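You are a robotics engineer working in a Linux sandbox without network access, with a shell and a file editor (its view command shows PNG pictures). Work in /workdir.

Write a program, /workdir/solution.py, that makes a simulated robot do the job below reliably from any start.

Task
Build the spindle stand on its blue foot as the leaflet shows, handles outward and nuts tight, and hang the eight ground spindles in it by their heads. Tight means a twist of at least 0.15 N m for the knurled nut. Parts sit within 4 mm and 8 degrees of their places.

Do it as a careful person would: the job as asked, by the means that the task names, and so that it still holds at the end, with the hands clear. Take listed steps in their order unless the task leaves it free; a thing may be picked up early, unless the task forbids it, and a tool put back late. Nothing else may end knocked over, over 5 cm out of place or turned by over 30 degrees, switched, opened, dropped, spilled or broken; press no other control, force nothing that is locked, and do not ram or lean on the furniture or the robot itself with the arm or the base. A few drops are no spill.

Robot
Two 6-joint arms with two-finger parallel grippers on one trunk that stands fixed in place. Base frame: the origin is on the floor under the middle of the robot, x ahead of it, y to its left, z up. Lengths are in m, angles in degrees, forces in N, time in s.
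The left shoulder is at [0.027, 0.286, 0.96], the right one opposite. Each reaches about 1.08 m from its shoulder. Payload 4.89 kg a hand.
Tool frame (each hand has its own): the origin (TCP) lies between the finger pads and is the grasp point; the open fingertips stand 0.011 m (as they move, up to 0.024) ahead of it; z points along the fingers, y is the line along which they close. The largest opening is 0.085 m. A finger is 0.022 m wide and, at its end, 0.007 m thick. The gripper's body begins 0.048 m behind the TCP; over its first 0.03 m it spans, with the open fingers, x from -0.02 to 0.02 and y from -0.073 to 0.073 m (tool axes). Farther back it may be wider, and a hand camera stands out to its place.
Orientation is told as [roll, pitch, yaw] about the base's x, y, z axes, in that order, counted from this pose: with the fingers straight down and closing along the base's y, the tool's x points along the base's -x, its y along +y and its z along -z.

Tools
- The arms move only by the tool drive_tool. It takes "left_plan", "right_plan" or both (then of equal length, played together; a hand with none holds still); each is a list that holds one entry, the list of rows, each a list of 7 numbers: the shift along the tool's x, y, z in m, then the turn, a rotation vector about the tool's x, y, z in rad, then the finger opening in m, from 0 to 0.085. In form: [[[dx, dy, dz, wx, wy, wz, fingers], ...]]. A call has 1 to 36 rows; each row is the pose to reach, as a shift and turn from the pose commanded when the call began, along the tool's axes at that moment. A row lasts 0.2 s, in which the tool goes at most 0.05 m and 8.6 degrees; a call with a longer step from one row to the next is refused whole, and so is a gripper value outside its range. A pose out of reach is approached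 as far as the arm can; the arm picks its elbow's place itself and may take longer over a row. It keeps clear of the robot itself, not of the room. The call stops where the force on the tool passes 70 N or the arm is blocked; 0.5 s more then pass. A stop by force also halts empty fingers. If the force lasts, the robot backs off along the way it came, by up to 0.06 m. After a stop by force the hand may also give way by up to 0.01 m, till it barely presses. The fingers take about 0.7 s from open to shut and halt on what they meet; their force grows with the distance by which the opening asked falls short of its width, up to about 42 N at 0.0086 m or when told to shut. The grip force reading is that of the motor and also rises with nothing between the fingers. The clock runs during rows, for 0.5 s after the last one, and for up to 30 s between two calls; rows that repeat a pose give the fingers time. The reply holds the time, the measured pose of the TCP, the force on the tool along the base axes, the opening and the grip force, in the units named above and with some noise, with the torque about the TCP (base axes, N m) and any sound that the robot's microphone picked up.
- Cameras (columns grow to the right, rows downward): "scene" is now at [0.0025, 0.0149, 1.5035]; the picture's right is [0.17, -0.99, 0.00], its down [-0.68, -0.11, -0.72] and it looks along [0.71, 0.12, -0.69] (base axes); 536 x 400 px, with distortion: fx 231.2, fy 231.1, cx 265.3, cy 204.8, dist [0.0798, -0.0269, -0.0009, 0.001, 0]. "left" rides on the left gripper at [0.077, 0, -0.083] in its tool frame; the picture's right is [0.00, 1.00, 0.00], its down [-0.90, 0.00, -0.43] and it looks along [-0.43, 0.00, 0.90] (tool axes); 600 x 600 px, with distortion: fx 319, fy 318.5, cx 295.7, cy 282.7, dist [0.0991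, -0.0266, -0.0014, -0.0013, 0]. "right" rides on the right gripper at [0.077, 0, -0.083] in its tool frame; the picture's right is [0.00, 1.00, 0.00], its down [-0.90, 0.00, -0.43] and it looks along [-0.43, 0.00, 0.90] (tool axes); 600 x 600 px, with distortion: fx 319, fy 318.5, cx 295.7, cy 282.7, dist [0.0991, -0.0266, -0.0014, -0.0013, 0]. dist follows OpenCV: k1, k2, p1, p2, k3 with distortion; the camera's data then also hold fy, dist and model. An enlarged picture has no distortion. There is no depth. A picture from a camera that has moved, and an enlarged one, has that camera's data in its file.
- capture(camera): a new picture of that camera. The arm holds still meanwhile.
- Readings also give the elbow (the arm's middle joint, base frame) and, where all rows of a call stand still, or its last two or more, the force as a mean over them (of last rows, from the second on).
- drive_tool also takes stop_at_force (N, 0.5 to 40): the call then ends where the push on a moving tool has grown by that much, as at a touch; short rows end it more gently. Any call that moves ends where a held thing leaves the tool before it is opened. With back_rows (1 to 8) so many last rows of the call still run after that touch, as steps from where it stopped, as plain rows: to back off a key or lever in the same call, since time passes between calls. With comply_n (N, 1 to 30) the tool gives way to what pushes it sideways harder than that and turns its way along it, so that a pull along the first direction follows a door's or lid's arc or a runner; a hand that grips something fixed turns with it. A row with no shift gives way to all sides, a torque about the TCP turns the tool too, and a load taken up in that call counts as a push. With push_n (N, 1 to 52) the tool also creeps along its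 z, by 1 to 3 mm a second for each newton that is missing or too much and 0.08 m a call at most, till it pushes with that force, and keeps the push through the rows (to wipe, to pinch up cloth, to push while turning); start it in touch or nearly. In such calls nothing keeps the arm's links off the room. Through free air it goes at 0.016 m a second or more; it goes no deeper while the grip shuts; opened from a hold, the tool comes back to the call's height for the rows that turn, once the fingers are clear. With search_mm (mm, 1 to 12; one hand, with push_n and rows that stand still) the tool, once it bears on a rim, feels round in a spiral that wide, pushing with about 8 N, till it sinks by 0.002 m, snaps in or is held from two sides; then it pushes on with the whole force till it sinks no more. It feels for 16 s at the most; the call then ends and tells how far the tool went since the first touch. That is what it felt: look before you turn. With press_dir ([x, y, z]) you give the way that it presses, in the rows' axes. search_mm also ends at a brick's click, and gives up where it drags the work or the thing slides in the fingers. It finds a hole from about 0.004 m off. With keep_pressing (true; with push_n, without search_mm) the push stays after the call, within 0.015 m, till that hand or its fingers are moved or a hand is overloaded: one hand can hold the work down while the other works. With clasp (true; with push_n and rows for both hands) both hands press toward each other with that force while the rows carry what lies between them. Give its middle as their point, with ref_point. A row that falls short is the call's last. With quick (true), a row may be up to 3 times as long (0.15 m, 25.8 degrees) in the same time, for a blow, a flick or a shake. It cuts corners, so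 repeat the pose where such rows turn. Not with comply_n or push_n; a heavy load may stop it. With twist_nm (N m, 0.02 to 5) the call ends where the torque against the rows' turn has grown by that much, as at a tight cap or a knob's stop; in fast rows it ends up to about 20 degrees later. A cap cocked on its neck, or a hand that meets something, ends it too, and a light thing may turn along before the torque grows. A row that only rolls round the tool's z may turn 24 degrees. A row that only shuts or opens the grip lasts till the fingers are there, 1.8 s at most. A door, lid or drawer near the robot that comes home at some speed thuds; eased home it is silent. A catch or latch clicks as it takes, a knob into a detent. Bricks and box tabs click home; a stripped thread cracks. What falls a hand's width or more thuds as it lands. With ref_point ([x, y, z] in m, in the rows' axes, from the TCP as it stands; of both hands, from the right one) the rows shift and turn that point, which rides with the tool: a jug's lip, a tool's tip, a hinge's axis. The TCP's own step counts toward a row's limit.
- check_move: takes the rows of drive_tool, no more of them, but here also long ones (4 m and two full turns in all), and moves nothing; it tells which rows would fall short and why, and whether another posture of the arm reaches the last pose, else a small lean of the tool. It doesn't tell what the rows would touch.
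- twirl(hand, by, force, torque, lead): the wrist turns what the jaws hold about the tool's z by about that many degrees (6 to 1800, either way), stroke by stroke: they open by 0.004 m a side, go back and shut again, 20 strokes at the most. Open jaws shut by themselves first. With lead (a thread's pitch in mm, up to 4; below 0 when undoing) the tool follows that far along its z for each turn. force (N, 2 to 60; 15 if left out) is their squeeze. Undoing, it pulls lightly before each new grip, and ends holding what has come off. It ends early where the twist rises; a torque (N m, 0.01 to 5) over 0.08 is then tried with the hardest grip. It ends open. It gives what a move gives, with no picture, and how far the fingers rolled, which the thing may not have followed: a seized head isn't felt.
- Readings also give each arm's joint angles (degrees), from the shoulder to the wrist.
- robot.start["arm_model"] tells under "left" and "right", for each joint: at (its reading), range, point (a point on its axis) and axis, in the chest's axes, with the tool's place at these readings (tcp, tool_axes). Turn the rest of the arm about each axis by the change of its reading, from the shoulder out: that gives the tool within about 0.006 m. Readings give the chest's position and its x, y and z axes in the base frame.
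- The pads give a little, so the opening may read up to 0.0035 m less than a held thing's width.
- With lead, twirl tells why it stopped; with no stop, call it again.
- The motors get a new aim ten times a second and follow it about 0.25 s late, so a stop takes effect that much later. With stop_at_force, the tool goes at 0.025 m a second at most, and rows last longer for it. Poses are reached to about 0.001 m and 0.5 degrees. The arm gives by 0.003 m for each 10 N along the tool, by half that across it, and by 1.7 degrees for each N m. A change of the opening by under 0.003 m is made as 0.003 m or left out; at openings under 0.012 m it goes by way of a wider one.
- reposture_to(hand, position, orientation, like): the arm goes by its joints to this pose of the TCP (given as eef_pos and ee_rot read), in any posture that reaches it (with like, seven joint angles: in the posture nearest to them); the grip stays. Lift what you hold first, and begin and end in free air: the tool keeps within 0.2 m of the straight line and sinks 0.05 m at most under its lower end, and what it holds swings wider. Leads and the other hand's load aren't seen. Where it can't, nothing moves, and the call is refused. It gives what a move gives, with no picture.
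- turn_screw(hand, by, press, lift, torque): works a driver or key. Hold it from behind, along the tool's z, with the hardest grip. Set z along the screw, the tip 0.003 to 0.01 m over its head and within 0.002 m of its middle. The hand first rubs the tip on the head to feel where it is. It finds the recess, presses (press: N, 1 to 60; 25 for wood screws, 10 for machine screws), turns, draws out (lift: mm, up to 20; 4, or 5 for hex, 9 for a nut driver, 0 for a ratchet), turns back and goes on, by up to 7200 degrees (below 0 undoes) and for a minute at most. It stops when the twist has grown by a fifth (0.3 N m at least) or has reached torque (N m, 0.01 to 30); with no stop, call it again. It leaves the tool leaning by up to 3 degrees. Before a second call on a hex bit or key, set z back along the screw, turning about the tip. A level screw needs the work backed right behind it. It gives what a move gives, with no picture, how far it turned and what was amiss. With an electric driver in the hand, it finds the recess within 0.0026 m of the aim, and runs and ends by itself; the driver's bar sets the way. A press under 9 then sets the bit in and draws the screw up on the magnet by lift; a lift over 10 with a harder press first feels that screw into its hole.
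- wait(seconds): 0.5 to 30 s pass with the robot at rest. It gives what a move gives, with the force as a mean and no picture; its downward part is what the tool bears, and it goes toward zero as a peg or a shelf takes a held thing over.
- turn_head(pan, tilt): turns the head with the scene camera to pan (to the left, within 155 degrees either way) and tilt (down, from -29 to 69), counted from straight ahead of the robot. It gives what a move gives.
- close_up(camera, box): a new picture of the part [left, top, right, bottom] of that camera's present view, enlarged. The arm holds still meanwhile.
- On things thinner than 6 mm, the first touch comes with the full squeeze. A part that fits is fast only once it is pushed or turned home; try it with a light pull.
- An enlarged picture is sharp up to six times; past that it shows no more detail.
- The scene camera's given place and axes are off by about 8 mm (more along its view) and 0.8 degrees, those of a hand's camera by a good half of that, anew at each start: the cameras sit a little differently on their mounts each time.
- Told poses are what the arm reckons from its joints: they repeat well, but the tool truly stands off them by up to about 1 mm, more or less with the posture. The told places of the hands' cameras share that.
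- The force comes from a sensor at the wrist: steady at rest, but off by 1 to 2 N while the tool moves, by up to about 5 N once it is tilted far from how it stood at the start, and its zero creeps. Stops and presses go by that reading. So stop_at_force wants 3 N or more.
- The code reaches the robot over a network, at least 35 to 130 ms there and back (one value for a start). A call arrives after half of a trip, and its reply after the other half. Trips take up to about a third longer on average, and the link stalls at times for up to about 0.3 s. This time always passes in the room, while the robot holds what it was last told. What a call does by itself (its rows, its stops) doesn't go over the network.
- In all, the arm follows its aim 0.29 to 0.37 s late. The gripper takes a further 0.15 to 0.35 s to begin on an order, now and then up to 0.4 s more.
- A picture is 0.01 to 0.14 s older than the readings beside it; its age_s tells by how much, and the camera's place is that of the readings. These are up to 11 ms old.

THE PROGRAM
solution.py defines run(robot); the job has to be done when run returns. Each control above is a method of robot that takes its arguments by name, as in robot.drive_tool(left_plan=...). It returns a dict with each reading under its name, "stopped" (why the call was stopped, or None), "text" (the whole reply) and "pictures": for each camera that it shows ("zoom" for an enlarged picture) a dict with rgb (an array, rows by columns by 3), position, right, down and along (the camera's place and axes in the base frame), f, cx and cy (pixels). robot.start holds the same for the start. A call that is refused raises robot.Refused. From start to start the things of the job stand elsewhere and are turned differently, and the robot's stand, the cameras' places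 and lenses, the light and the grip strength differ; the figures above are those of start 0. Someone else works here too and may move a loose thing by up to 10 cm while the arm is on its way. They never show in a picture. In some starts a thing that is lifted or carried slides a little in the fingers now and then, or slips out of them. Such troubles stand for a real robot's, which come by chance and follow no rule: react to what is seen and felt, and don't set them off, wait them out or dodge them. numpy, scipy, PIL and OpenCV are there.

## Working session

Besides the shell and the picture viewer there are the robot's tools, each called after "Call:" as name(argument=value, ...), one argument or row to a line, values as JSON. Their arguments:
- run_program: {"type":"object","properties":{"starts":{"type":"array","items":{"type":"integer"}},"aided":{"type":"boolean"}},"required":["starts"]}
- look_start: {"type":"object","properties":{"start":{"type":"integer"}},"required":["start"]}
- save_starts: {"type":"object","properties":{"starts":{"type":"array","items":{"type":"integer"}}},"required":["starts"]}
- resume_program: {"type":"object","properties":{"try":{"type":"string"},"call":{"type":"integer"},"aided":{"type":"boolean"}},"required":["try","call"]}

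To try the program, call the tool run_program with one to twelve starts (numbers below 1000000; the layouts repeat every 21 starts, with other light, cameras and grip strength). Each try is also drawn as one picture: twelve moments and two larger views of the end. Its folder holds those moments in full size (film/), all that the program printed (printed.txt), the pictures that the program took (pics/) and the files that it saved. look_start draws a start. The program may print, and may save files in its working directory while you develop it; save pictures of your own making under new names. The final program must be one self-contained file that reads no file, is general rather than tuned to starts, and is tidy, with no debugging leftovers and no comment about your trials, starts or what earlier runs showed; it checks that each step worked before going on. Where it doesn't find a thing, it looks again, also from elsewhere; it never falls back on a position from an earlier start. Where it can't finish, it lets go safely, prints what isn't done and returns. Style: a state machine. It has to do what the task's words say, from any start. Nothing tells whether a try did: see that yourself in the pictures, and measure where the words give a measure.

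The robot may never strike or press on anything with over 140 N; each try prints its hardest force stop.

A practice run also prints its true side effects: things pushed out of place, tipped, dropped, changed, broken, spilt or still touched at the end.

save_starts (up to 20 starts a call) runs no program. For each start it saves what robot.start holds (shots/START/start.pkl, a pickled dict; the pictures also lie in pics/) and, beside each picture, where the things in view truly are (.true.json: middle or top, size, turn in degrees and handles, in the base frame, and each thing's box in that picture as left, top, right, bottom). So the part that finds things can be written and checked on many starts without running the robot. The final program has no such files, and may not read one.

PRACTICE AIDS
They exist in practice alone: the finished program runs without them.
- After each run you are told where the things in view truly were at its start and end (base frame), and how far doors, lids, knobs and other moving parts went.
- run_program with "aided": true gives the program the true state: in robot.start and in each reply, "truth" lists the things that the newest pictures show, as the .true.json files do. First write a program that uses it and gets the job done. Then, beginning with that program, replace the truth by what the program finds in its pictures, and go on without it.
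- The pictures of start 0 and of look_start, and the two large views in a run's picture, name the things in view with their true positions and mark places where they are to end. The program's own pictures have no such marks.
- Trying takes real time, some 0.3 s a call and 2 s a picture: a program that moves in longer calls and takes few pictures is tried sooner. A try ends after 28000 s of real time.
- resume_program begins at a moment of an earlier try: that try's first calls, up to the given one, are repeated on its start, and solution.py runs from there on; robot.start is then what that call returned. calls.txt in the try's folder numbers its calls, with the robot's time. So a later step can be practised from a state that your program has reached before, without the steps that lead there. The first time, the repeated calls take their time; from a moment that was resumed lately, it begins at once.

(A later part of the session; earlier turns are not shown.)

View /workdir/pics/m.png

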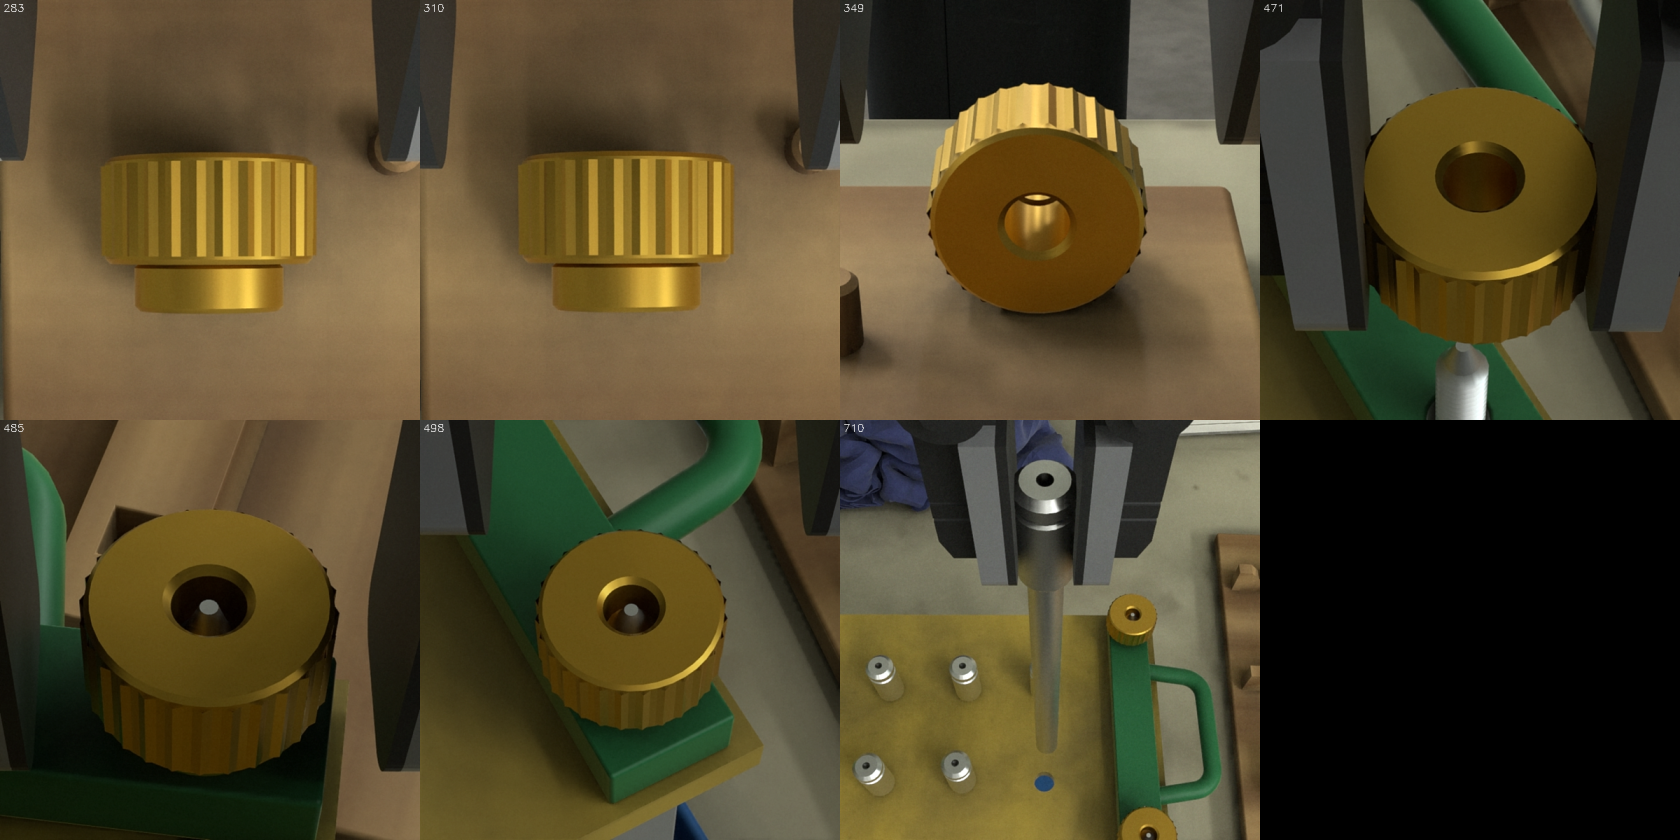

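```bash
cd /workdir && ls && wc -l src/*.py dev/*.py && cat dev/build.sh && cat src/10_base.py src/20_view.py
```

```text
__pycache__
dev
pics
runs
shots
solution.py
src
start0
tab.py
   116 src/10_base.py
   347 src/20_view.py
   262 src/30_arm.py
   160 src/40_parts.py
   280 src/50_bench.py
    44 src/55_hands.py
    97 src/60_foot.py
   140 src/62_legs.py
    95 src/64_plate.py
   118 src/66_handles.py
   362 src/68_nuts.py
   158 src/70_spindles.py
    81 src/80_review.py
   259 src/90_job.py
     2 dev/all.py
    25 dev/col.py
    42 dev/e1.py
    37 dev/e2.py
    22 dev/e3.py
    12 dev/e4.py
     7 dev/e5.py
    22 dev/e6.py
     3 dev/e7.py
     7 dev/ed.py
    64 dev/lib0.py
    24 dev/m1.py
    30 dev/m2.py
    11 dev/mont.py
    13 dev/nuts_tab.py
    69 dev/off.py
    10 dev/quick.py
     2 dev/t.py
   103 dev/tail.py
    74 dev/vis0.py
  3098 total
#!/bin/bash
cd /workdir; cat src/*.py dev/tail.py "$@" > solution.py; python3 -m py_compile solution.py
"""Builds the spindle stand on its blue foot and hangs the eight spindles in it.

A state machine (class Job) takes the leaflet's steps in order: foot, legs, plate,
handles, nuts, spindles.  Parts are found by colour and shape, and then measured by
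fitting their edges in the pictures of the hand cameras, which calibrate themselves
on the foot first.  Lengths are in m, angles in degrees, unless said otherwise.
"""
from enum import Enum, auto
from itertools import product

import cv2
import numpy as np
from scipy.ndimage import gaussian_filter1d
from scipy.spatial.distance import cdist
from scipy.spatial.transform import Rotation

# ---------------------------------------------------------------- geometry

X, Y, Z = np.eye(3)
FINGERS_DOWN = np.diag([-1.0, 1.0, -1.0])


def unit(v):
    v = np.asarray(v, float)
    return v / (np.linalg.norm(v, axis=-1, keepdims=True) + 1e-12)


def norm(v):
    return float(np.linalg.norm(v))


def rotation(vector):
    """The matrix of a rotation vector (rad)."""
    return cv2.Rodrigues(np.asarray(vector, float))[0]


def rotation_vector(matrix):
    return Rotation.from_matrix(matrix).as_rotvec()


def about(axis, angle):
    return rotation(unit(axis) * np.radians(angle))


def swing(a, b):
    """The rotation vector that takes direction a to direction b by the shortest way."""
    cross = np.cross(unit(a), unit(b))
    return unit(cross) * np.arctan2(norm(cross), unit(a) @ unit(b))


def angle_between(a, b):
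    return np.degrees(norm(swing(a, b)))


def heading(v):
    return np.degrees(np.arctan2(v[1], v[0]))


def wrap(angle, period=360.0):
    return (angle + period / 2) % period - period / 2


def level(v):
    return np.array([v[0], v[1], 0.0])


def at_height(p, z):
    return np.array([p[0], p[1], z])


def tool_axes(head=0.0, lean=0.0, roll=0.0):
    """Fingers down, leant forward by `lean`, turned to `head`, rolled about themselves."""
    return about(Z, head) @ about(Y, -lean) @ FINGERS_DOWN @ about(Z, roll)


class Pose:
    """A place and axes."""

    def __init__(self, p, R=None):
        self.p = np.array(p, float)
        self.R = np.eye(3) if R is None else np.array(R, float)

    def __call__(self, points):
        return np.asarray(points, float) @ self.R.T + self.p

    def __matmul__(self, other):
        return Pose(self(other.p), self.R @ other.R)

    def inverse(self):
        return Pose(-self.R.T @ self.p, self.R.T)

    def shifted(self, shift):
        return Pose(self.p + shift, self.R)

    def turned(self, vector, centre=None):
        centre = self.p if centre is None else centre
        turn = rotation(vector)
        return Pose(centre + turn @ (self.p - centre), turn @ self.R)

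    @property
    def yaw(self):
        return heading(self.R[:, 0])

    @property
    def tilt(self):
        return angle_between(self.R[:, 2], Z)


def turn_between(a, b):
    """The angle by which two poses differ."""
    return np.degrees(np.arccos(np.clip(((a.R * b.R).sum() - 1) / 2, -1, 1)))


class Setback(Exception):
    """A step did not work; the state machine looks again and retries."""


# ---------------------------------------------------------------- pictures


class View:
    """A picture with its camera's geometry; `mount` corrects its told pose and `gains` its colours."""

    def __init__(self, picture, mount=np.zeros(6), gains=1.0, tool=None, width=None):
        self.image = (picture["rgb"] * gains).astype(np.float32)
        axes = np.column_stack([picture[name] for name in ("right", "down", "along")])
        self.told = Pose(picture["position"], Rotation.from_matrix(axes).as_matrix())
        self.f, self.fy = picture["f"], picture.get("fy", picture["f"])
        self.cx, self.cy = picture["cx"], picture["cy"]
        self.dist = np.array(picture.get("dist", np.zeros(5)), float)
        self.tool, self.width = tool, width
        self.correct(mount)
        self.clear = np.ones(self.image.shape[:2], np.uint8)
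        for piece in gripper_pieces(width) if tool else []:
            self.hide(tool(piece))

    def correct(self, mount, shift=0.0):
        self.pose = (self.told @ Pose(mount[:3], rotation(mount[3:]))).shifted(shift)

    def project(self, points):
        d = (np.asarray(points) - self.pose.p) @ self.pose.R
        depth = np.maximum(d[..., 2], 1e-3)
        x, y = d[..., 0] / depth, d[..., 1] / depth
        k1, k2, p1, p2, k3 = self.dist
        r = np.minimum(x * x + y * y, 2.0)
        gain = 1 + r * (k1 + r * (k2 + r * k3))
        return np.stack([self.cx + self.f * (x * gain + 2 * p1 * x * y + p2 * (r + 2 * x * x)),
                         self.cy + self.fy * (y * gain + p1 * (r + 2 * y * y) + 2 * p2 * x * y)], -1)

    def ray(self, pixel):
        matrix = np.array([[self.f, 0, self.cx], [0, self.fy, self.cy], [0, 0, 1]])
        flat = cv2.undistortPointsIter(np.array(pixel, float).reshape(-1, 1, 2), matrix, self.dist,
                                       None, None, (3, 30, 1e-9)).reshape(-1, 2)
        return (np.c_[flat, np.ones(len(flat))] @ self.pose.R.T).reshape(np.shape(pixel)[:-1] + (3,))

    def at_height(self, pixel, z):
        ray = self.ray(pixel)
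        return self.pose.p + ray * (z - self.pose.p[2]) / ray[..., 2:]

    def pixels_per_metre(self, point):
        return self.f / max((point - self.pose.p) @ self.pose.R[:, 2], 0.03)

    def hide(self, points):
        """Leave out the part of the picture that the convex body with these corners covers."""
        pixels = np.clip(self.project(points), -2e4, 2e4).astype(np.int32)
        cv2.fillConvexPoly(self.clear, cv2.convexHull(pixels), 0)

    def shows(self, pixels):
        return sample(self.clear, pixels, cv2.INTER_NEAREST) > 0

    def smooth(self, sigma):
        return cv2.GaussianBlur(self.image, (0, 0), max(float(sigma), 0.6))


def gripper_pieces(width):
    """Corner points of convex pieces that enclose the gripper, in the tool's frame."""
    lead, half = fingertip_lead(width), width / 2

    def slab(outline, depth):
        return np.array([[x, y, z] for y, z in outline for x in (-depth, depth)])

    pieces = [slab([(y, z) for y in (-0.043, 0.043) for z in (-0.06, -0.085)], 0.033)]
    for side in (np.array([1, 1, 1]), np.array([1, -1, 1])):
        pad = [(half - 0.0003, lead + 0.001), (half + 0.009, lead + 0.001),
               (half - 0.0003, lead - 0.039), (half + 0.012, lead - 0.039)]
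        back = [(half + 0.004, lead - 0.025), (half + 0.016, lead - 0.025), (half + 0.004, lead - 0.05),
                (half + 0.033, lead - 0.046), (half + 0.031, lead - 0.058)]
        link = [(half + 0.001, lead - 0.039), (half + 0.014, lead - 0.037), (0.005, -0.07), (0.02, -0.08)]
        knuckle = [(half + 0.03, lead - 0.044), (half + 0.01, lead - 0.05), (0.069, -0.07), (0.03, -0.085)]
        pieces += [slab(outline, depth) * side for outline, depth in
                   ((pad, 0.012), (back, 0.012), (link, 0.021), (knuckle, 0.012))]
    return pieces


def sample(image, pixels, how=cv2.INTER_LINEAR):
    """The image's values at an array of pixels; 0 outside."""
    flat = np.reshape(pixels, (-1, 2)).astype(np.float32)
    padded = np.vstack([flat, np.zeros((-len(flat) % 1024, 2), np.float32)]).reshape(-1, 1024, 2)
    values = cv2.remap(image, padded, None, how, borderMode=cv2.BORDER_CONSTANT)
    return values.reshape((-1,) + image.shape[2:])[:len(flat)].reshape(np.shape(pixels)[:-1] + image.shape[2:])


# ---------------------------------------------------------------- fitting edges


class Edges:
    """Points on a part's edges, each with the edge's direction and a direction across it.

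    `sign` is 1 where the picture grows brighter in the across direction, 0 where any change counts.
    """

    def __init__(self, points, along, across, sign=0):
        self.points = np.reshape(points, (-1, 3))
        self.along = np.broadcast_to(along, self.points.shape)
        self.across = np.broadcast_to(across, self.points.shape)
        self.sign = np.broadcast_to(sign, len(self.points))

    def __getitem__(self, keep):
        return Edges(self.points[keep], self.along[keep], self.across[keep], self.sign[keep])

    def placed(self, pose):
        return Edges(pose(self.points), self.along @ pose.R.T, self.across @ pose.R.T, self.sign)


def joined(parts):
    return Edges(*(np.concatenate([getattr(part, name) for part in parts])
                   for name in ("points", "along", "across", "sign")))


def segment(a, b, across, count, sign=0):
    a, b = np.array(a, float), np.array(b, float)
    share = (np.arange(count)[:, None] + 1.0) / (count + 1)
    return Edges(a + (b - a) * share, unit(b - a), unit(across), sign)


def rectangle(centre, half_x, half_y, count, sign=0):
    sides = [(X * half_x, Y * half_y), (-X * half_x, Y * half_y), (Y * half_y, X * half_x), (-Y * half_y, X * half_x)]
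    return joined([segment(centre + out - run, centre + out + run, out, count, sign) for out, run in sides])


def circle(centre, radius, count, sign=0):
    angles = np.arange(count) * 2 * np.pi / count
    out = np.c_[np.cos(angles), np.sin(angles), np.zeros(count)]
    return Edges(centre + radius * out, np.cross(Z, out), out, sign)


def rod_outline(eye, radius, low, high, count, centre=(0, 0, 0)):
    """The two sides of a cylinder along z, as seen from `eye`."""
    towards = level(eye - centre)
    forward = min(radius / max(norm(towards), 1e-6), 0.9)
    sides = [forward * unit(towards) + side * np.sqrt(1 - forward ** 2) * np.cross(Z, unit(towards))
             for side in (-1, 1)]
    return joined([segment(centre + radius * out + low * Z, centre + radius * out + high * Z, out, count)
                   for out in sides])


def bar_outline(eye, half, low, high, count):
    """The two outer edges of a square bar along z, as seen from `eye`."""
    corners = half * np.array([[1, 1, 0], [1, -1, 0], [-1, 1, 0], [-1, -1, 0]])
    aside = np.cross(Z, unit(level(eye)))
    bearing = unit(corners - level(eye)) @ aside
    return joined([segment(corners[k] + low * Z, corners[k] + high * Z, out, count)
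                   for k, out in ((bearing.argmax(), aside), (bearing.argmin(), -aside))])


def contrast(before, after, sign, brightness):
    """The change of colour across edges, as a share of the brightness there."""
    change = (after - before) / (brightness + 12.0)
    return np.where(sign == 0, np.sqrt((change ** 2).mean(-1)), change.mean(-1) * sign)


class Trace:
    """The edges that a picture shows within `reach` of the places where a model expects them."""

    def __init__(self, view, edges, reach, choices):
        self.view = view
        self.pixels = view.project(edges.points)
        along = unit(view.project(edges.points + 1e-4 * edges.along) - self.pixels)
        self.normal = along[:, ::-1] * [-1, 1]
        outward = view.project(edges.points + 1e-4 * edges.across) - self.pixels
        self.normal *= np.where((outward * self.normal).sum(1) < 0, -1, 1)[:, None]
        self.scale = view.pixels_per_metre(edges.points.mean(0))
        span = max(reach * self.scale, 1.5)
        step = max(0.5, span / 14)
        offsets = step * np.arange(-np.ceil(span / step) - 5, np.ceil(span / step) + 6)
        across = self.pixels[:, None] + self.normal[:, None] * offsets[:, None]
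        image = view.smooth(0.6 * step)
        profile = np.mean([sample(image, across + k * max(1, step) * along[:, None]) for k in range(-2, 3)], 0)
        profile = gaussian_filter1d(profile, 1.0, axis=1)
        strength = contrast(profile[:, 2:-6], profile[:, 6:-2], edges.sign[:, None], profile.mean((1, 2), keepdims=True))
        left, middle, right = strength[:, :-2], strength[:, 1:-1], strength[:, 2:]
        peak = (middle >= left) & (middle > right) & (middle > 0.03) & view.shows(across[:, 5:-5])
        peak &= middle > 0.25 * (middle * peak).max(1, keepdims=True)
        fine = offsets[5:-5] + step * 0.5 * (left - right) / np.minimum(left - 2 * middle + right, -1e-9)
        best = np.argsort(-middle * peak, axis=1)[:, :choices]
        self.found = np.where(np.take_along_axis(peak, best, 1), np.take_along_axis(fine, best, 1), np.inf)
        self.visible = view.shows(across[:, [3, len(offsets) // 2, -4]]).sum(1) >= 2

    def misses(self, points):
        """For each model point, the distance (m) to the nearest edge found for it; inf for none."""
        moved = ((self.view.project(points) - self.pixels) * self.normal).sum(1)
        gaps = moved[:, None] - self.found
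        return gaps[np.arange(len(gaps)), np.abs(gaps).argmin(1)] / self.scale


def robust_solve(misses, x, spread):
    """Least squares that shrugs off outliers; `spread` is how far each unknown may be from 0."""
    x, free = x.copy(), np.nonzero(spread)[0]
    for _ in range(5):
        r = misses(x)
        use = np.isfinite(r)
        if use.sum() < 6:
            break
        r = r[use]
        nudges = np.eye(len(x))[free] * spread * 1e-4
        J = np.clip(np.column_stack([(misses(x + nudge)[use] - r) / 1e-4 for nudge in nudges]), -1, 1)
        sigma = max(1.5 * np.median(np.abs(r)), 5e-5)
        weight = 1 / (1 + (r / (2 * sigma)) ** 2) ** 2 / (3 * sigma) ** 2
        curvature = J.T @ (J * weight[:, None]) + np.eye(len(free))
        x[free] -= spread[free] * np.linalg.solve(curvature, J.T @ (weight * r) + x[free] / spread[free])
    return x


def leeway(x=0.0, y=0.0, z=0.0, roll=0.0, pitch=0.0, yaw=0.0):
    """How far a pose may be off, along and about its own axes."""
    return np.r_[x, y, z, np.radians([roll, pitch, yaw])]


def displaced(pose, x):
    return pose @ Pose(x[:3], rotation(x[3:6]))


def seen_from(view, shape, pose):
    return shape(pose.inverse()(view.pose.p))


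def agreement(views, shape, pose, within=0.0005):
    """The share of a shape's visible edge points that the pictures bear out."""
    hits = total = count = 0
    for view in views:
        edges = seen_from(view, shape, pose).placed(pose)
        trace = Trace(view, edges, 2 * within, 3)
        near = np.abs(trace.misses(edges.points)) < max(within, 0.7 / trace.scale)
        hits, total, count = hits + (near & trace.visible).sum(), total + trace.visible.sum(), count + len(near)
    return hits / max(total, 0.3 * count)


def refine(views, shape, pose, spread, reaches=(0.002, 0.0012, 0.0008)):
    """Fit a shape's edges to the pictures, starting from a pose that is off by about `spread`."""
    x = np.zeros(6)
    for stage, reach in enumerate(reaches):
        now = displaced(pose, x)
        models = [seen_from(view, shape, now) for view in views]
        traces = [Trace(view, model.placed(now), reach, 3 if stage else 1) for view, model in zip(views, models)]
        x = robust_solve(lambda x: np.concatenate([trace.misses(displaced(pose, x)(model.points))
                                                   for trace, model in zip(traces, models)]), x, spread)
    return displaced(pose, x)


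def scan(views, shape, pose, reach, turn=0.0, depth=0.0, step=0.0015, axes=(X, Y, Z)):
    """The best place for a shape on a grid: shifted along two of its axes, turned about the third
    and moved by up to `depth` along the first view's line of sight."""
    def grid(limit, pitch):
        return np.arange(-round(limit / pitch), round(limit / pitch) + 1) * pitch

    first, second, third = (pose.R @ axis for axis in axes)
    runs = [grid(limit, step) for limit in np.broadcast_to(reach, 2)]
    shifts = (runs[0][:, None, None] * first + runs[1][None, :, None] * second).reshape(-1, 3)
    models = [seen_from(view, shape, pose) for view in views]
    images = [view.smooth(0.45 * step * view.pixels_per_metre(pose.p)) for view in views]
    arm = max(np.linalg.norm(np.cross(models[0].points, axes[2]), axis=1).max(), step)
    best = (-1.0, pose)
    for angle, nearer in product(grid(np.radians(turn), step / arm), grid(depth, 3 * step)):
        trial, score = pose.turned(third * angle).shifted(nearer * unit(views[0].pose.p - pose.p)), 0.0
        for view, model, image in zip(views, models, images):
            edges = model.placed(trial)
            places = edges.points + shifts[:, None]
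            before, after = (view.project(places + k * 0.7 * step * edges.across) for k in (-1, 1))
            a, b = sample(image, before), sample(image, after)
            strength = np.clip(contrast(a, b, edges.sign, (a + b).mean(-1, keepdims=True) / 2), 0, 0.35)
            score = score + np.where(view.shows(before) & view.shows(after), strength, 0.04).mean(1)
        if score.max() > best[0]:
            best = (score.max(), trial.shifted(shifts[score.argmax()]))
    return best[1]


# ---------------------------------------------------------------- colours and maps


def tints(rgb):
    """Red and blue against green (logarithms), and the brightness."""
    rgb = rgb.astype(np.float32) + 4
    return np.log(rgb[..., 0] / rgb[..., 1]), np.log(rgb[..., 2] / rgb[..., 1]), rgb.mean(-1)


def is_blue(rgb):
    red, blue, _ = tints(rgb)
    return (red < -0.25) & (blue > 0.15)


def is_green(rgb):
    red, blue, _ = tints(rgb)
    return (red < -0.3) & (blue < -0.1)


def is_yellow(rgb):
    red, blue, _ = tints(rgb)
    return (blue < -0.5) & (blue + 1.2 * red < -0.36) & (red > -0.12)


def is_brass(rgb):
    red, blue, _ = tints(rgb)
    return (blue < -0.75) & (blue + 0.8 * red < -0.55)


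def is_wood(rgb):
    red, blue, _ = tints(rgb)
    return (red > 0.11) & (red - blue > 0.45) & ~is_yellow(rgb)


class Plan:
    """A square piece of a level plane, seen from above; rows run along x and columns along y."""

    def __init__(self, centre, half, cell):
        self.cell = cell
        run = np.arange(-round(half / cell), round(half / cell) + 1) * cell
        self.points = centre + run[:, None, None] * X + run[None, :, None] * Y

    def colours(self, view):
        """The colour of each cell in a picture, and whether the picture shows that cell."""
        pixels = view.project(self.points)
        middle = self.points[len(self.points) // 2, len(self.points) // 2]
        image = view.smooth(0.3 * self.cell * view.pixels_per_metre(middle))
        ahead = (self.points - view.pose.p) @ view.pose.R[:, 2] > 0.03
        return sample(image, pixels), view.shows(pixels) & ahead

    def votes(self, views, test):
        """From 1 where the pictures show the colour to -1 where they do not; 0 where none shows."""
        total = shown = 0.0
        for view in views:
            colours, seen = self.colours(view)
            total, shown = total + seen * (2.0 * test(colours) - 1), shown + seen
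        return (total / np.maximum(shown, 1)).astype(np.float32)

    def stencil(self, boxes, yaw, margin=0.0):
        """A mask of boxes (x, y, half length, half width), turned by yaw, on this plan's grid."""
        radius = max(np.hypot(abs(x) + a + margin, abs(y) + b + margin) for x, y, a, b in boxes)
        local = Plan(np.zeros(3), radius, self.cell).points @ about(Z, yaw)
        return np.any([(np.abs(local[..., 0] - x) <= a + margin) & (np.abs(local[..., 1] - y) <= b + margin)
                       for x, y, a, b in boxes], axis=0).astype(np.float32)

    def match(self, votes, boxes, yaws, rim):
        """The pose at which the boxes hold the colour and a rim round them does not, and its score."""
        best = (-np.inf, None)
        for yaw in yaws:
            outer, inner = self.stencil(boxes, yaw, rim), self.stencil(boxes, yaw)
            inner = np.pad(inner, (len(outer) - len(inner)) // 2)
            kernel = 0.6 * inner / inner.sum() - 0.4 * (outer - inner) / (outer - inner).sum()
            score = cv2.filter2D(votes, -1, kernel, borderType=cv2.BORDER_CONSTANT)
            cell = np.unravel_index(score.argmax(), score.shape)
            if score[cell] > best[0]:
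                best = (float(score[cell]), Pose(self.points[cell], about(Z, yaw)))
        return best[1], best[0]
```

```bash
cd /workdir && cat src/30_arm.py src/40_parts.py
```

```text
# ---------------------------------------------------------------- arms

ROW_SHIFT, ROW_TURN, MOST_ROWS, RESTING_ROWS = 0.045, 8.0, 36, 2
FULL_OPEN = 0.085
USUAL_BENCH = 0.74
MOVING_JOINTS = [0, 1, 3, 4, 5, 6]
JOINT_MARGINS, WRIST_BEND = np.radians([5, 5, 14, 3, 5, 6]), np.radians([22, 138])
CAMERA, WRIST, LINK_RADIUS = np.array([0.077, 0.0, -0.083]), np.array([0.0, 0.0, -0.242]), 0.055
NO_LOAD = np.zeros((0, 3))


def fingertip_lead(width):
    """How far the fingertips stand ahead of the TCP at this opening."""
    return float(np.interp(width, [0, 0.02, 0.04, 0.06, 0.085], [0.024, 0.0237, 0.0218, 0.0182, 0.011]))


def hand_balls(width):
    """Centres (tool frame) and radii of points and balls that outline the hand and its camera."""
    half, lead = width / 2, fingertip_lead(width)
    pad = [(half + out, lead - back) for out, back in ((0, 0), (0.007, 0), (0, 0.008), (0.013, 0.006), (0.013, 0.014),
                                                       (0, 0.02), (0.013, 0.025), (0.013, 0.038))]
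    lever = [(half + 0.031, lead - 0.046), ((half + 0.098) / 2, (lead - 0.124) / 2), (0.068, -0.078)]
    link = [(half + 0.008, lead - 0.04), (0.024, -0.048), (0.04, -0.07)]
    points = [(x, side * y, z) for side in (-1, 1)
              for outline, run in ((pad, np.linspace(-0.011, 0.011, 5)), (lever, (-0.012, 0, 0.012)), (link, (-0.02, 0.02)))
              for y, z in outline for x in run]
    points += [(x, y, z) for x, z in ((0.064, -0.088), (0.085, -0.08), (0.097, -0.108), (-0.057, -0.08), (-0.057, -0.125))
               for y in (-0.028, -0.01, 0.01, 0.028)]
    body = [(0, 0, z) for z in np.arange(-0.115, -0.27, -0.025)]
    return np.array(points + body), np.array([0.0] * len(points) + [0.042] * len(body))


def thinned(poses, step):
    """As few of a dense run of poses as the limits of a row allow, without the first."""
    rows = poses[:1]
    for pose, following in zip(poses[1:], poses[2:]):
        if norm(following.p - rows[-1].p) > step or turn_between(following, rows[-1]) > ROW_TURN:
            rows.append(pose)
    return rows[1:] + poses[-1:]


def told_pose(readings, side):
    turn = Rotation.from_euler("xyz", readings[f"{side}_ee_rot"], degrees=True).as_matrix()
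    return Pose(readings[f"{side}_eef_pos"], turn @ FINGERS_DOWN)


class Link:
    """The calls to the robot; keeps the newest of every reading."""

    def __init__(self, robot):
        self.robot = robot
        self.readings = dict(robot.start)

    def call(self, name, **arguments):
        try:
            reply = getattr(self.robot, name)(**arguments)
        except self.robot.Refused as refusal:
            raise Setback(f"{name} was refused: {refusal}")
        self.readings.update(reply)
        return reply


class Arm:
    """One arm: its kinematics, its moves and its camera."""

    def __init__(self, link, side):
        self.link, self.side = link, side
        model = link.robot.start["arm_model"][side]
        chest = np.array(link.robot.start["chest position"])
        self.q0 = np.radians(model["at"])[MOVING_JOINTS]
        self.limits = np.radians(model["range"])[MOVING_JOINTS]
        self.easy = self.limits + np.outer(JOINT_MARGINS, [1, -1])
        self.easy[4] = WRIST_BEND
        self.points = np.array(model["point"])[MOVING_JOINTS] + chest
        self.axes = unit(np.array(model["axis"])[MOVING_JOINTS])
        self.tool0 = Pose(np.array(model["tcp"]) + chest,
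                          Rotation.from_matrix(np.array(model["tool_axes"]).T).as_matrix())
        self.base = level(self.points[0])
        self.opening, self.load = FULL_OPEN, NO_LOAD
        self.mount = np.zeros(6)
        self.gains = np.ones(3)
        self.top = USUAL_BENCH

    def reading(self, name):
        return np.array(self.link.readings[f"{self.side}_{name}"], float)

    @property
    def pose(self):
        return told_pose(self.link.readings, self.side)

    @property
    def joints(self):
        return np.radians(self.reading("joint angles"))[MOVING_JOINTS]

    @property
    def width(self):
        return float(self.reading("width"))

    @property
    def force(self):
        return self.reading("force")

    def forward(self, q):
        """The tool's pose, and a point and the axis of each joint, at joint angles q."""
        frame, points, axes = Pose(np.zeros(3)), [], []
        for point, axis, change in zip(self.points, self.axes, q - self.q0):
            points.append(frame(point))
            axes.append(frame.R @ axis)
            turn = rotation(axis * change)
            frame = frame @ Pose(point - turn @ point, turn)
        return frame @ self.tool0, np.array(points), np.array(axes)

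    def solve(self, goal, q):
        """Joint angles for a pose, followed on from q; None if it is out of reach."""
        q = q.copy()
        for _ in range(60):
            tool, points, axes = self.forward(q)
            error = np.r_[goal.p - tool.p, 0.3 * cv2.Rodrigues(goal.R @ tool.R.T)[0].ravel()]
            if norm(error) < 2e-4:
                return q
            J = np.vstack([np.cross(axes, tool.p - points).T, 0.3 * axes.T])
            step = np.linalg.solve(J.T @ J + 1e-5 * np.eye(6), J.T @ error)
            q += step * min(1.0, 0.35 / np.abs(step).max())
            q[2] = max(q[2], self.limits[2, 0])
        return None

    def strain(self, q):
        """How far joint angles lie outside the range in which the arm moves freely."""
        return max(0.0, (self.easy[:, 0] - q).max(), (q - self.easy[:, 1]).max())

    def posture(self, goal):
        """Joint angles that reach a pose without strain, or None."""
        start = self.tool0.turned(swing(self.tool0.R[:, 2], goal.R[:, 2]))
        q = self.solve(Pose(goal.p, start.R), self.q0)
        q = None if q is None else self.solve(goal, q)
        if q is None:
            return None
        q[5] = wrap(q[5], 2 * np.pi)
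        return None if self.strain(q) else q

    def links(self, q):
        """Points along the arm from its elbow to its wrist."""
        tool, points, _ = self.forward(q)
        ends = [*points[2:5], tool(WRIST)]
        return np.vstack([np.linspace(a, b, count, endpoint=False) for a, b, count in zip(ends, ends[1:], (8, 3, 3))])

    def balls(self, postures):
        """For each posture, the centres of balls that outline the arm, its hand and its load; and their radii."""
        hand, radii = hand_balls(self.opening or self.width)
        centres = np.array([np.vstack([self.forward(q)[0](np.vstack([hand, self.load])), self.links(q)]) for q in postures])
        radii = np.r_[radii, np.full(len(self.load), 0.006)]
        return centres, np.r_[radii, np.full(centres.shape[1] - len(radii), LINK_RADIUS)]

    def reaches(self, *goals):
        return all(self.posture(goal) is not None for goal in goals)

    def bearing(self, point):
        return heading(point - self.base)

    def plan(self, poses, origin):
        """Poses as the rows of a call, counted from `origin`."""
        back = origin.inverse()
        rows = [[float(v) for v in (*back(pose.p), *rotation_vector(back.R @ pose.R), self.opening)] for pose in poses]
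        return {f"{self.side}_plan": [rows]}

    def drive(self, poses, origin=None, **options):
        """Play poses in one call; returns why it was stopped, or None."""
        return self.link.call("drive_tool", **self.plan(poses, origin or self.pose), **options)["stopped"]

    def play(self, poses, checked=False, **options):
        """Play any number of poses, if so wished after the robot's own check; returns why they were stopped."""
        origin = self.pose
        while poses:
            turned = [turn_between(origin, pose) > 165 for pose in poses[:MOST_ROWS]]
            count = turned.index(True) if any(turned) else len(turned)
            if checked:
                verdict = self.link.call("check_move", **self.plan(poses[:count], origin))["text"]
                if "fall short" in verdict:
                    raise Setback(verdict)
            stopped = self.drive(poses[:count], origin, **options)
            if stopped:
                return stopped
            origin, poses = poses[count - 1], poses[count:]
        return None

    def fly(self, poses):
        """Play poses through free air and come to rest; a stop is a setback."""
        stopped = self.play(poses + poses[-1:] * RESTING_ROWS, checked=len(poses) > 4)
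        if stopped:
            raise Setback(f"the {self.side} arm was stopped: {stopped}")
        if norm(self.pose.p - poses[-1].p) > 0.012:
            raise Setback(f"the {self.side} arm fell short of its goal")

    def move(self, goal, step=ROW_SHIFT):
        """Go a short, straight way through free air."""
        start = self.pose
        turn = rotation_vector(goal.R @ start.R.T)
        count = int(max(1, np.ceil(norm(goal.p - start.p) / step), np.ceil(np.degrees(norm(turn)) / ROW_TURN)))
        self.fly([start.turned(turn * t).shifted((goal.p - start.p) * t) for t in np.arange(1, count + 1) / count])

    def shift(self, shift, step=0.02, **options):
        """Shift the commanded pose; returns whether the call was stopped."""
        origin = self.pose
        count = int(np.clip(np.ceil(norm(shift) / step), 1, MOST_ROWS - 1))
        poses = [origin.shifted(np.asarray(shift) * k / count) for k in range(1, count + 1)]
        return bool(self.drive(poses + poses[-1:], origin, **options))

    def settle(self, goal, point=(0, 0, 0), within=0.0006, along=Z, tries=4):
        """Bring a point that rides with the tool to where the goal puts it, closely across `along`."""
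        for _ in range(tries):
            pose = self.pose
            error = goal(point) - pose(point)
            across = error - (error @ along) * along
            if turn_between(goal, pose) > 0.6 or norm(error) > 0.002:
                self.move(goal, step=0.02)
            elif norm(across) > within:
                self.shift(0.7 * across)
            else:
                break

    def feel(self, push, radius):
        """Press down and feel round for a hole."""
        down = [float(v) for v in self.pose.R.T @ -Z]
        self.drive([self.pose] * 2, push_n=push, search_mm=1000 * radius, press_dir=down)

    def grip(self, opening):
        """Open or shut the fingers in place; returns the width that they come to."""
        self.opening, self.load = opening, NO_LOAD
        self.drive([self.pose])
        return self.width

    def view(self, picture):
        return View(picture, self.mount, self.gains, self.pose, self.width)

    def look(self):
        return self.view(self.link.call("capture", camera=self.side)["pictures"][self.side])

    def camera(self):
        """The geometry of the camera's present view, without taking a picture."""
        first = self.link.robot.start
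        moved = self.pose @ told_pose(first, self.side).inverse()
        picture = dict(first["pictures"][self.side])
        picture.update({name: moved.R @ picture[name] for name in ("right", "down", "along")},
                       position=moved(picture["position"]))
        return self.view(picture)

    def look_at(self, points, margin=12):
        """An enlarged picture that shows these points."""
        camera = self.camera()
        pixels = camera.project(np.reshape(points, (-1, 3)))
        low, high = pixels.min(0) - margin, pixels.max(0) + margin
        size = np.array(camera.image.shape[1::-1])
        side = float(np.clip((high - low).max(), 100, size.min()))
        corner = np.clip((low + high - side) / 2, 0, size - side)
        box = [int(v) for v in (*corner, *(corner + side))]
        return self.view(self.link.call("close_up", camera=self.side, box=box)["pictures"]["zoom"])


def viewpoint(target, distance, axes, slant=12):
    """The tool's pose from which its camera sees a target, `slant` off the fingers' direction."""
    return Pose(target - axes @ (distance * about(Y, -slant) @ Z + CAMERA), axes)

# ---------------------------------------------------------------- the parts

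# The stand's frame lies level with the tops of the foot's sockets, x along the foot.
FOOT_HEIGHT, BOARD_HEIGHT, SOCKET_DEPTH = 0.034, 0.010, 0.030
CORNERS = np.array([[x, y, 0] for y in (0.05, -0.05) for x in (-0.095, 0.095)])
HOLES = np.array([[x, y, 0] for y in (0.022, -0.022) for x in (-0.054, -0.018, 0.018, 0.054)])
LEG_SIDE, LEG_BAR, LEG_LENGTH = 0.012, 0.130, 0.160
PLATE_THICKNESS, BAR_WIDTH, BAR_HEIGHT = 0.006, 0.018, 0.010
PLATE_TOP = LEG_BAR - SOCKET_DEPTH + PLATE_THICKNESS
HANDLE_TOP, HANDLE_ENDS = PLATE_TOP + BAR_HEIGHT, (1, -1)
STUD_TIP = LEG_LENGTH - SOCKET_DEPTH
SHANK, SPINDLE_LENGTH = 0.112, 0.140

# The rack's frame lies on its board, in the middle of the row of legs, x toward the spindles.
RACK_BOARD = [(0.053, 0.0, 0.153, 0.134)]
BLOCK_HEIGHT = 0.022
RACK_RELIEF = [(0.0, 0.0, 0.015, 0.12, BLOCK_HEIGHT), (0.12, 0.0, 0.07, 0.128, 0.028),
               *((-0.068, y, 0.003, 0.003, 0.012) for y in (0.09, 0.03, -0.03, -0.09))]
LEG_SLOTS = [Pose([0, y, 0]) for y in (0.09, 0.03, -0.03, -0.09)]
SPINDLE_SLOTS = [Pose([0.05, y, 0.022], about(Y, 90)) for y in np.arange(-3.5, 4) * 0.032]

FOOT_BOXES = [(0.0, 0.0, 0.125, 0.08)]
PLATE_BOXES = [(0.0, 0.0, 0.108, 0.064)]
HANDLE_BOXES = [(0.0, 0.0, 0.009, 0.062), (0.0335, 0.0, 0.004, 0.03),
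                (0.02, 0.03, 0.012, 0.004), (0.02, -0.03, 0.012, 0.004)]


def socket_shape(eye, centre=np.zeros(3), count=8):
    return joined([rectangle(centre, 0.0062, 0.0062, count, 1), rectangle(centre, 0.012, 0.012, count)])


def leg_place(corner):
    return Pose(CORNERS[corner] - SOCKET_DEPTH * Z)


def foot_with(legs):
    """A shape of the foot's sockets, with legs in some of them."""
    def shape(eye):
        return joined([*(socket_shape(eye, corner, 5) for k, corner in enumerate(CORNERS) if k not in legs),
                       *(rectangle(CORNERS[k], 0.012, 0.012, 5) for k in legs),
                       *(leg_shape(leg_place(k).inverse()(eye)).placed(leg_place(k)) for k in legs)])
    return shape


def foot_outline(eye):
    return joined([foot_with([])(eye), rectangle(-0.02 * Z, 0.125, 0.08, 12)])


def leg_shape(eye):
    """A leg's upper part; its frame lies at its lower end, z toward the stud."""
    return joined([bar_outline(eye, 0.0058, 0.035, LEG_BAR, 16), rectangle(LEG_BAR * Z, 0.0058, 0.0058, 3),
                   rod_outline(eye, 0.003, LEG_BAR + 0.004, LEG_LENGTH - 0.004, 5)])


def spindle_shape(eye):
    """A spindle's frame lies at its tip, z toward the head."""
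    return joined([rod_outline(eye, 0.004, 0.003, SHANK - 0.003, 16),
                   rod_outline(eye, 0.006, SHANK + 0.002, SPINDLE_LENGTH - 0.002, 6),
                   end_outline(eye, 0.003, 0.0, -1), end_outline(eye, 0.0055, SPINDLE_LENGTH, 1)])


def end_outline(eye, radius, z, side):
    """The arc that bounds a cylinder's upper (side 1) or lower (side -1) end, as seen from `eye`."""
    facing = (eye[2] - z) * side > 0
    middle = heading(eye) + (180 if facing else 0)
    angles = np.radians(middle + np.linspace(-50, 50, 5))
    out = np.c_[np.cos(angles), np.sin(angles), np.zeros(5)]
    sight = unit(z * Z - eye)
    return Edges(z * Z + radius * out, np.cross(Z, out), unit(side * Z - side * sight[2] * sight))


def rack_shape(eye):
    parts = [(leg_shape, slot) for slot in LEG_SLOTS] + [(spindle_shape, slot) for slot in SPINDLE_SLOTS]
    return joined([shape(slot.inverse()(eye)).placed(slot) for shape, slot in parts])


def block_shape(eye):
    """The rack's block, once the legs are out of it."""
    return joined([rectangle(BLOCK_HEIGHT * Z, 0.0145, 0.1195, 8),
                   *(rectangle(slot(BLOCK_HEIGHT * Z), 0.0065, 0.0065, 4, 1) for slot in LEG_SLOTS)])


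def hole_shape(eye):
    return circle(np.zeros(3), 0.0045, 24)


def slab_side(eye, middle, run, out, depth):
    """The outline of one side of a slab: its lower edge if that side shows from the eye, else its upper one."""
    middle = middle - (depth - 0.0003 if (eye - middle) @ out > 0 else 0.0003) * Z
    return segment(middle - run, middle + run, out, 12)


def plate_with(handles, spindles):
    """A shape of the plate with some handles and spindles; its frame lies in the middle of its upper face."""
    def shape(eye):
        parts = [slab_side(eye, 0.064 * out, 0.08 * X, out, PLATE_THICKNESS) for out in (Y, -Y)]
        parts += [slab_side(eye, 0.086 * end * X + BAR_HEIGHT * Z, 0.035 * Y, -end * X, BAR_HEIGHT) if end in handles
                  else slab_side(eye, 0.108 * end * X, 0.05 * Y, end * X, PLATE_THICKNESS) for end in HANDLE_ENDS]
        parts += [circle(hole + (SPINDLE_LENGTH - SHANK) * Z, 0.0015, 6, 1) if k in spindles else circle(hole, 0.0045, 12)
                  for k, hole in enumerate(HOLES)]
        return joined(parts)
    return shape


def plate_shape(eye):
    return joined([*(circle(hole, 0.0045, 12) for hole in HOLES), *(circle(corner, 0.00375, 10) for corner in CORNERS),
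                   rectangle(np.zeros(3), 0.108, 0.064, 10)])


def handle_shape(eye):
    """A handle's frame lies in the middle of its bar's upper face, x toward the loop."""
    loop = Pose([0.0335, 0, -0.005], about(X, 90))
    return joined([circle(0.05 * Y, 0.0038, 16), circle(-0.05 * Y, 0.0038, 16),
                   segment([-0.009, -0.062, 0], [-0.009, 0.062, 0], -X, 14),
                   segment([0.009, -0.062, 0], [0.009, 0.062, 0], X, 14),
                   *(segment([-0.009, y, 0], [0.009, y, 0], y * Y, 4) for y in (-0.062, 0.062)),
                   rod_outline(loop.inverse()(eye), 0.004, -0.02, 0.02, 6).placed(loop)])


def rod_points(length):
    return np.linspace(0, length, 9)[:, None] * Z


def box_corners(half_x, half_y, low, high):
    return np.array(list(product((-half_x, half_x), (-half_y, half_y), (low, high))))


def find_flat(views, test, boxes, centre, half, cell, yaws, rim):
    """The best place for a flat thing of one colour, and a score up to 1."""
    plan = Plan(centre, half, cell)
    return plan.match(plan.votes(views, test), boxes, yaws, rim)


def follow(views, shape, pose, reach, turn, spread):
    """Look for a shape near a pose; returns its fitted pose and how well the pictures bear it out."""
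    if reach > 0.003:
        pose = scan(views, shape, pose, reach, turn)
    pose = refine(views, shape, pose, spread)
    return pose, agreement(views, shape, pose)


def calibrate(views, poses, shape):
    """A camera's mount, from views of one thing that was fitted in each alone; and the misfit left."""
    traces, models = [], []
    for view, pose in zip(views, poses):
        models.append(seen_from(view, shape, pose))
        traces.append(Trace(view, models[-1].placed(pose), 0.0008, 1))
    start = Pose(poses[0].p, about(Z, poses[0].yaw))

    def misses(x):
        for view in views:
            view.correct(x[:6])
        return np.concatenate([trace.misses(displaced(start, x[6:])(model.points))
                               for trace, model in zip(traces, models)])

    spread = np.r_[leeway(0.006, 0.006, 0.008, 0.7, 0.7, 0.7), leeway(0.02, 0.02, 0.02, 0.1, 0.1, 3)]
    x = robust_solve(misses, robust_solve(misses, np.zeros(12), spread), spread)
    left = np.abs(misses(x))
    return x[:6], displaced(start, x[6:]), float(np.percentile(left[np.isfinite(left)], 80))
```

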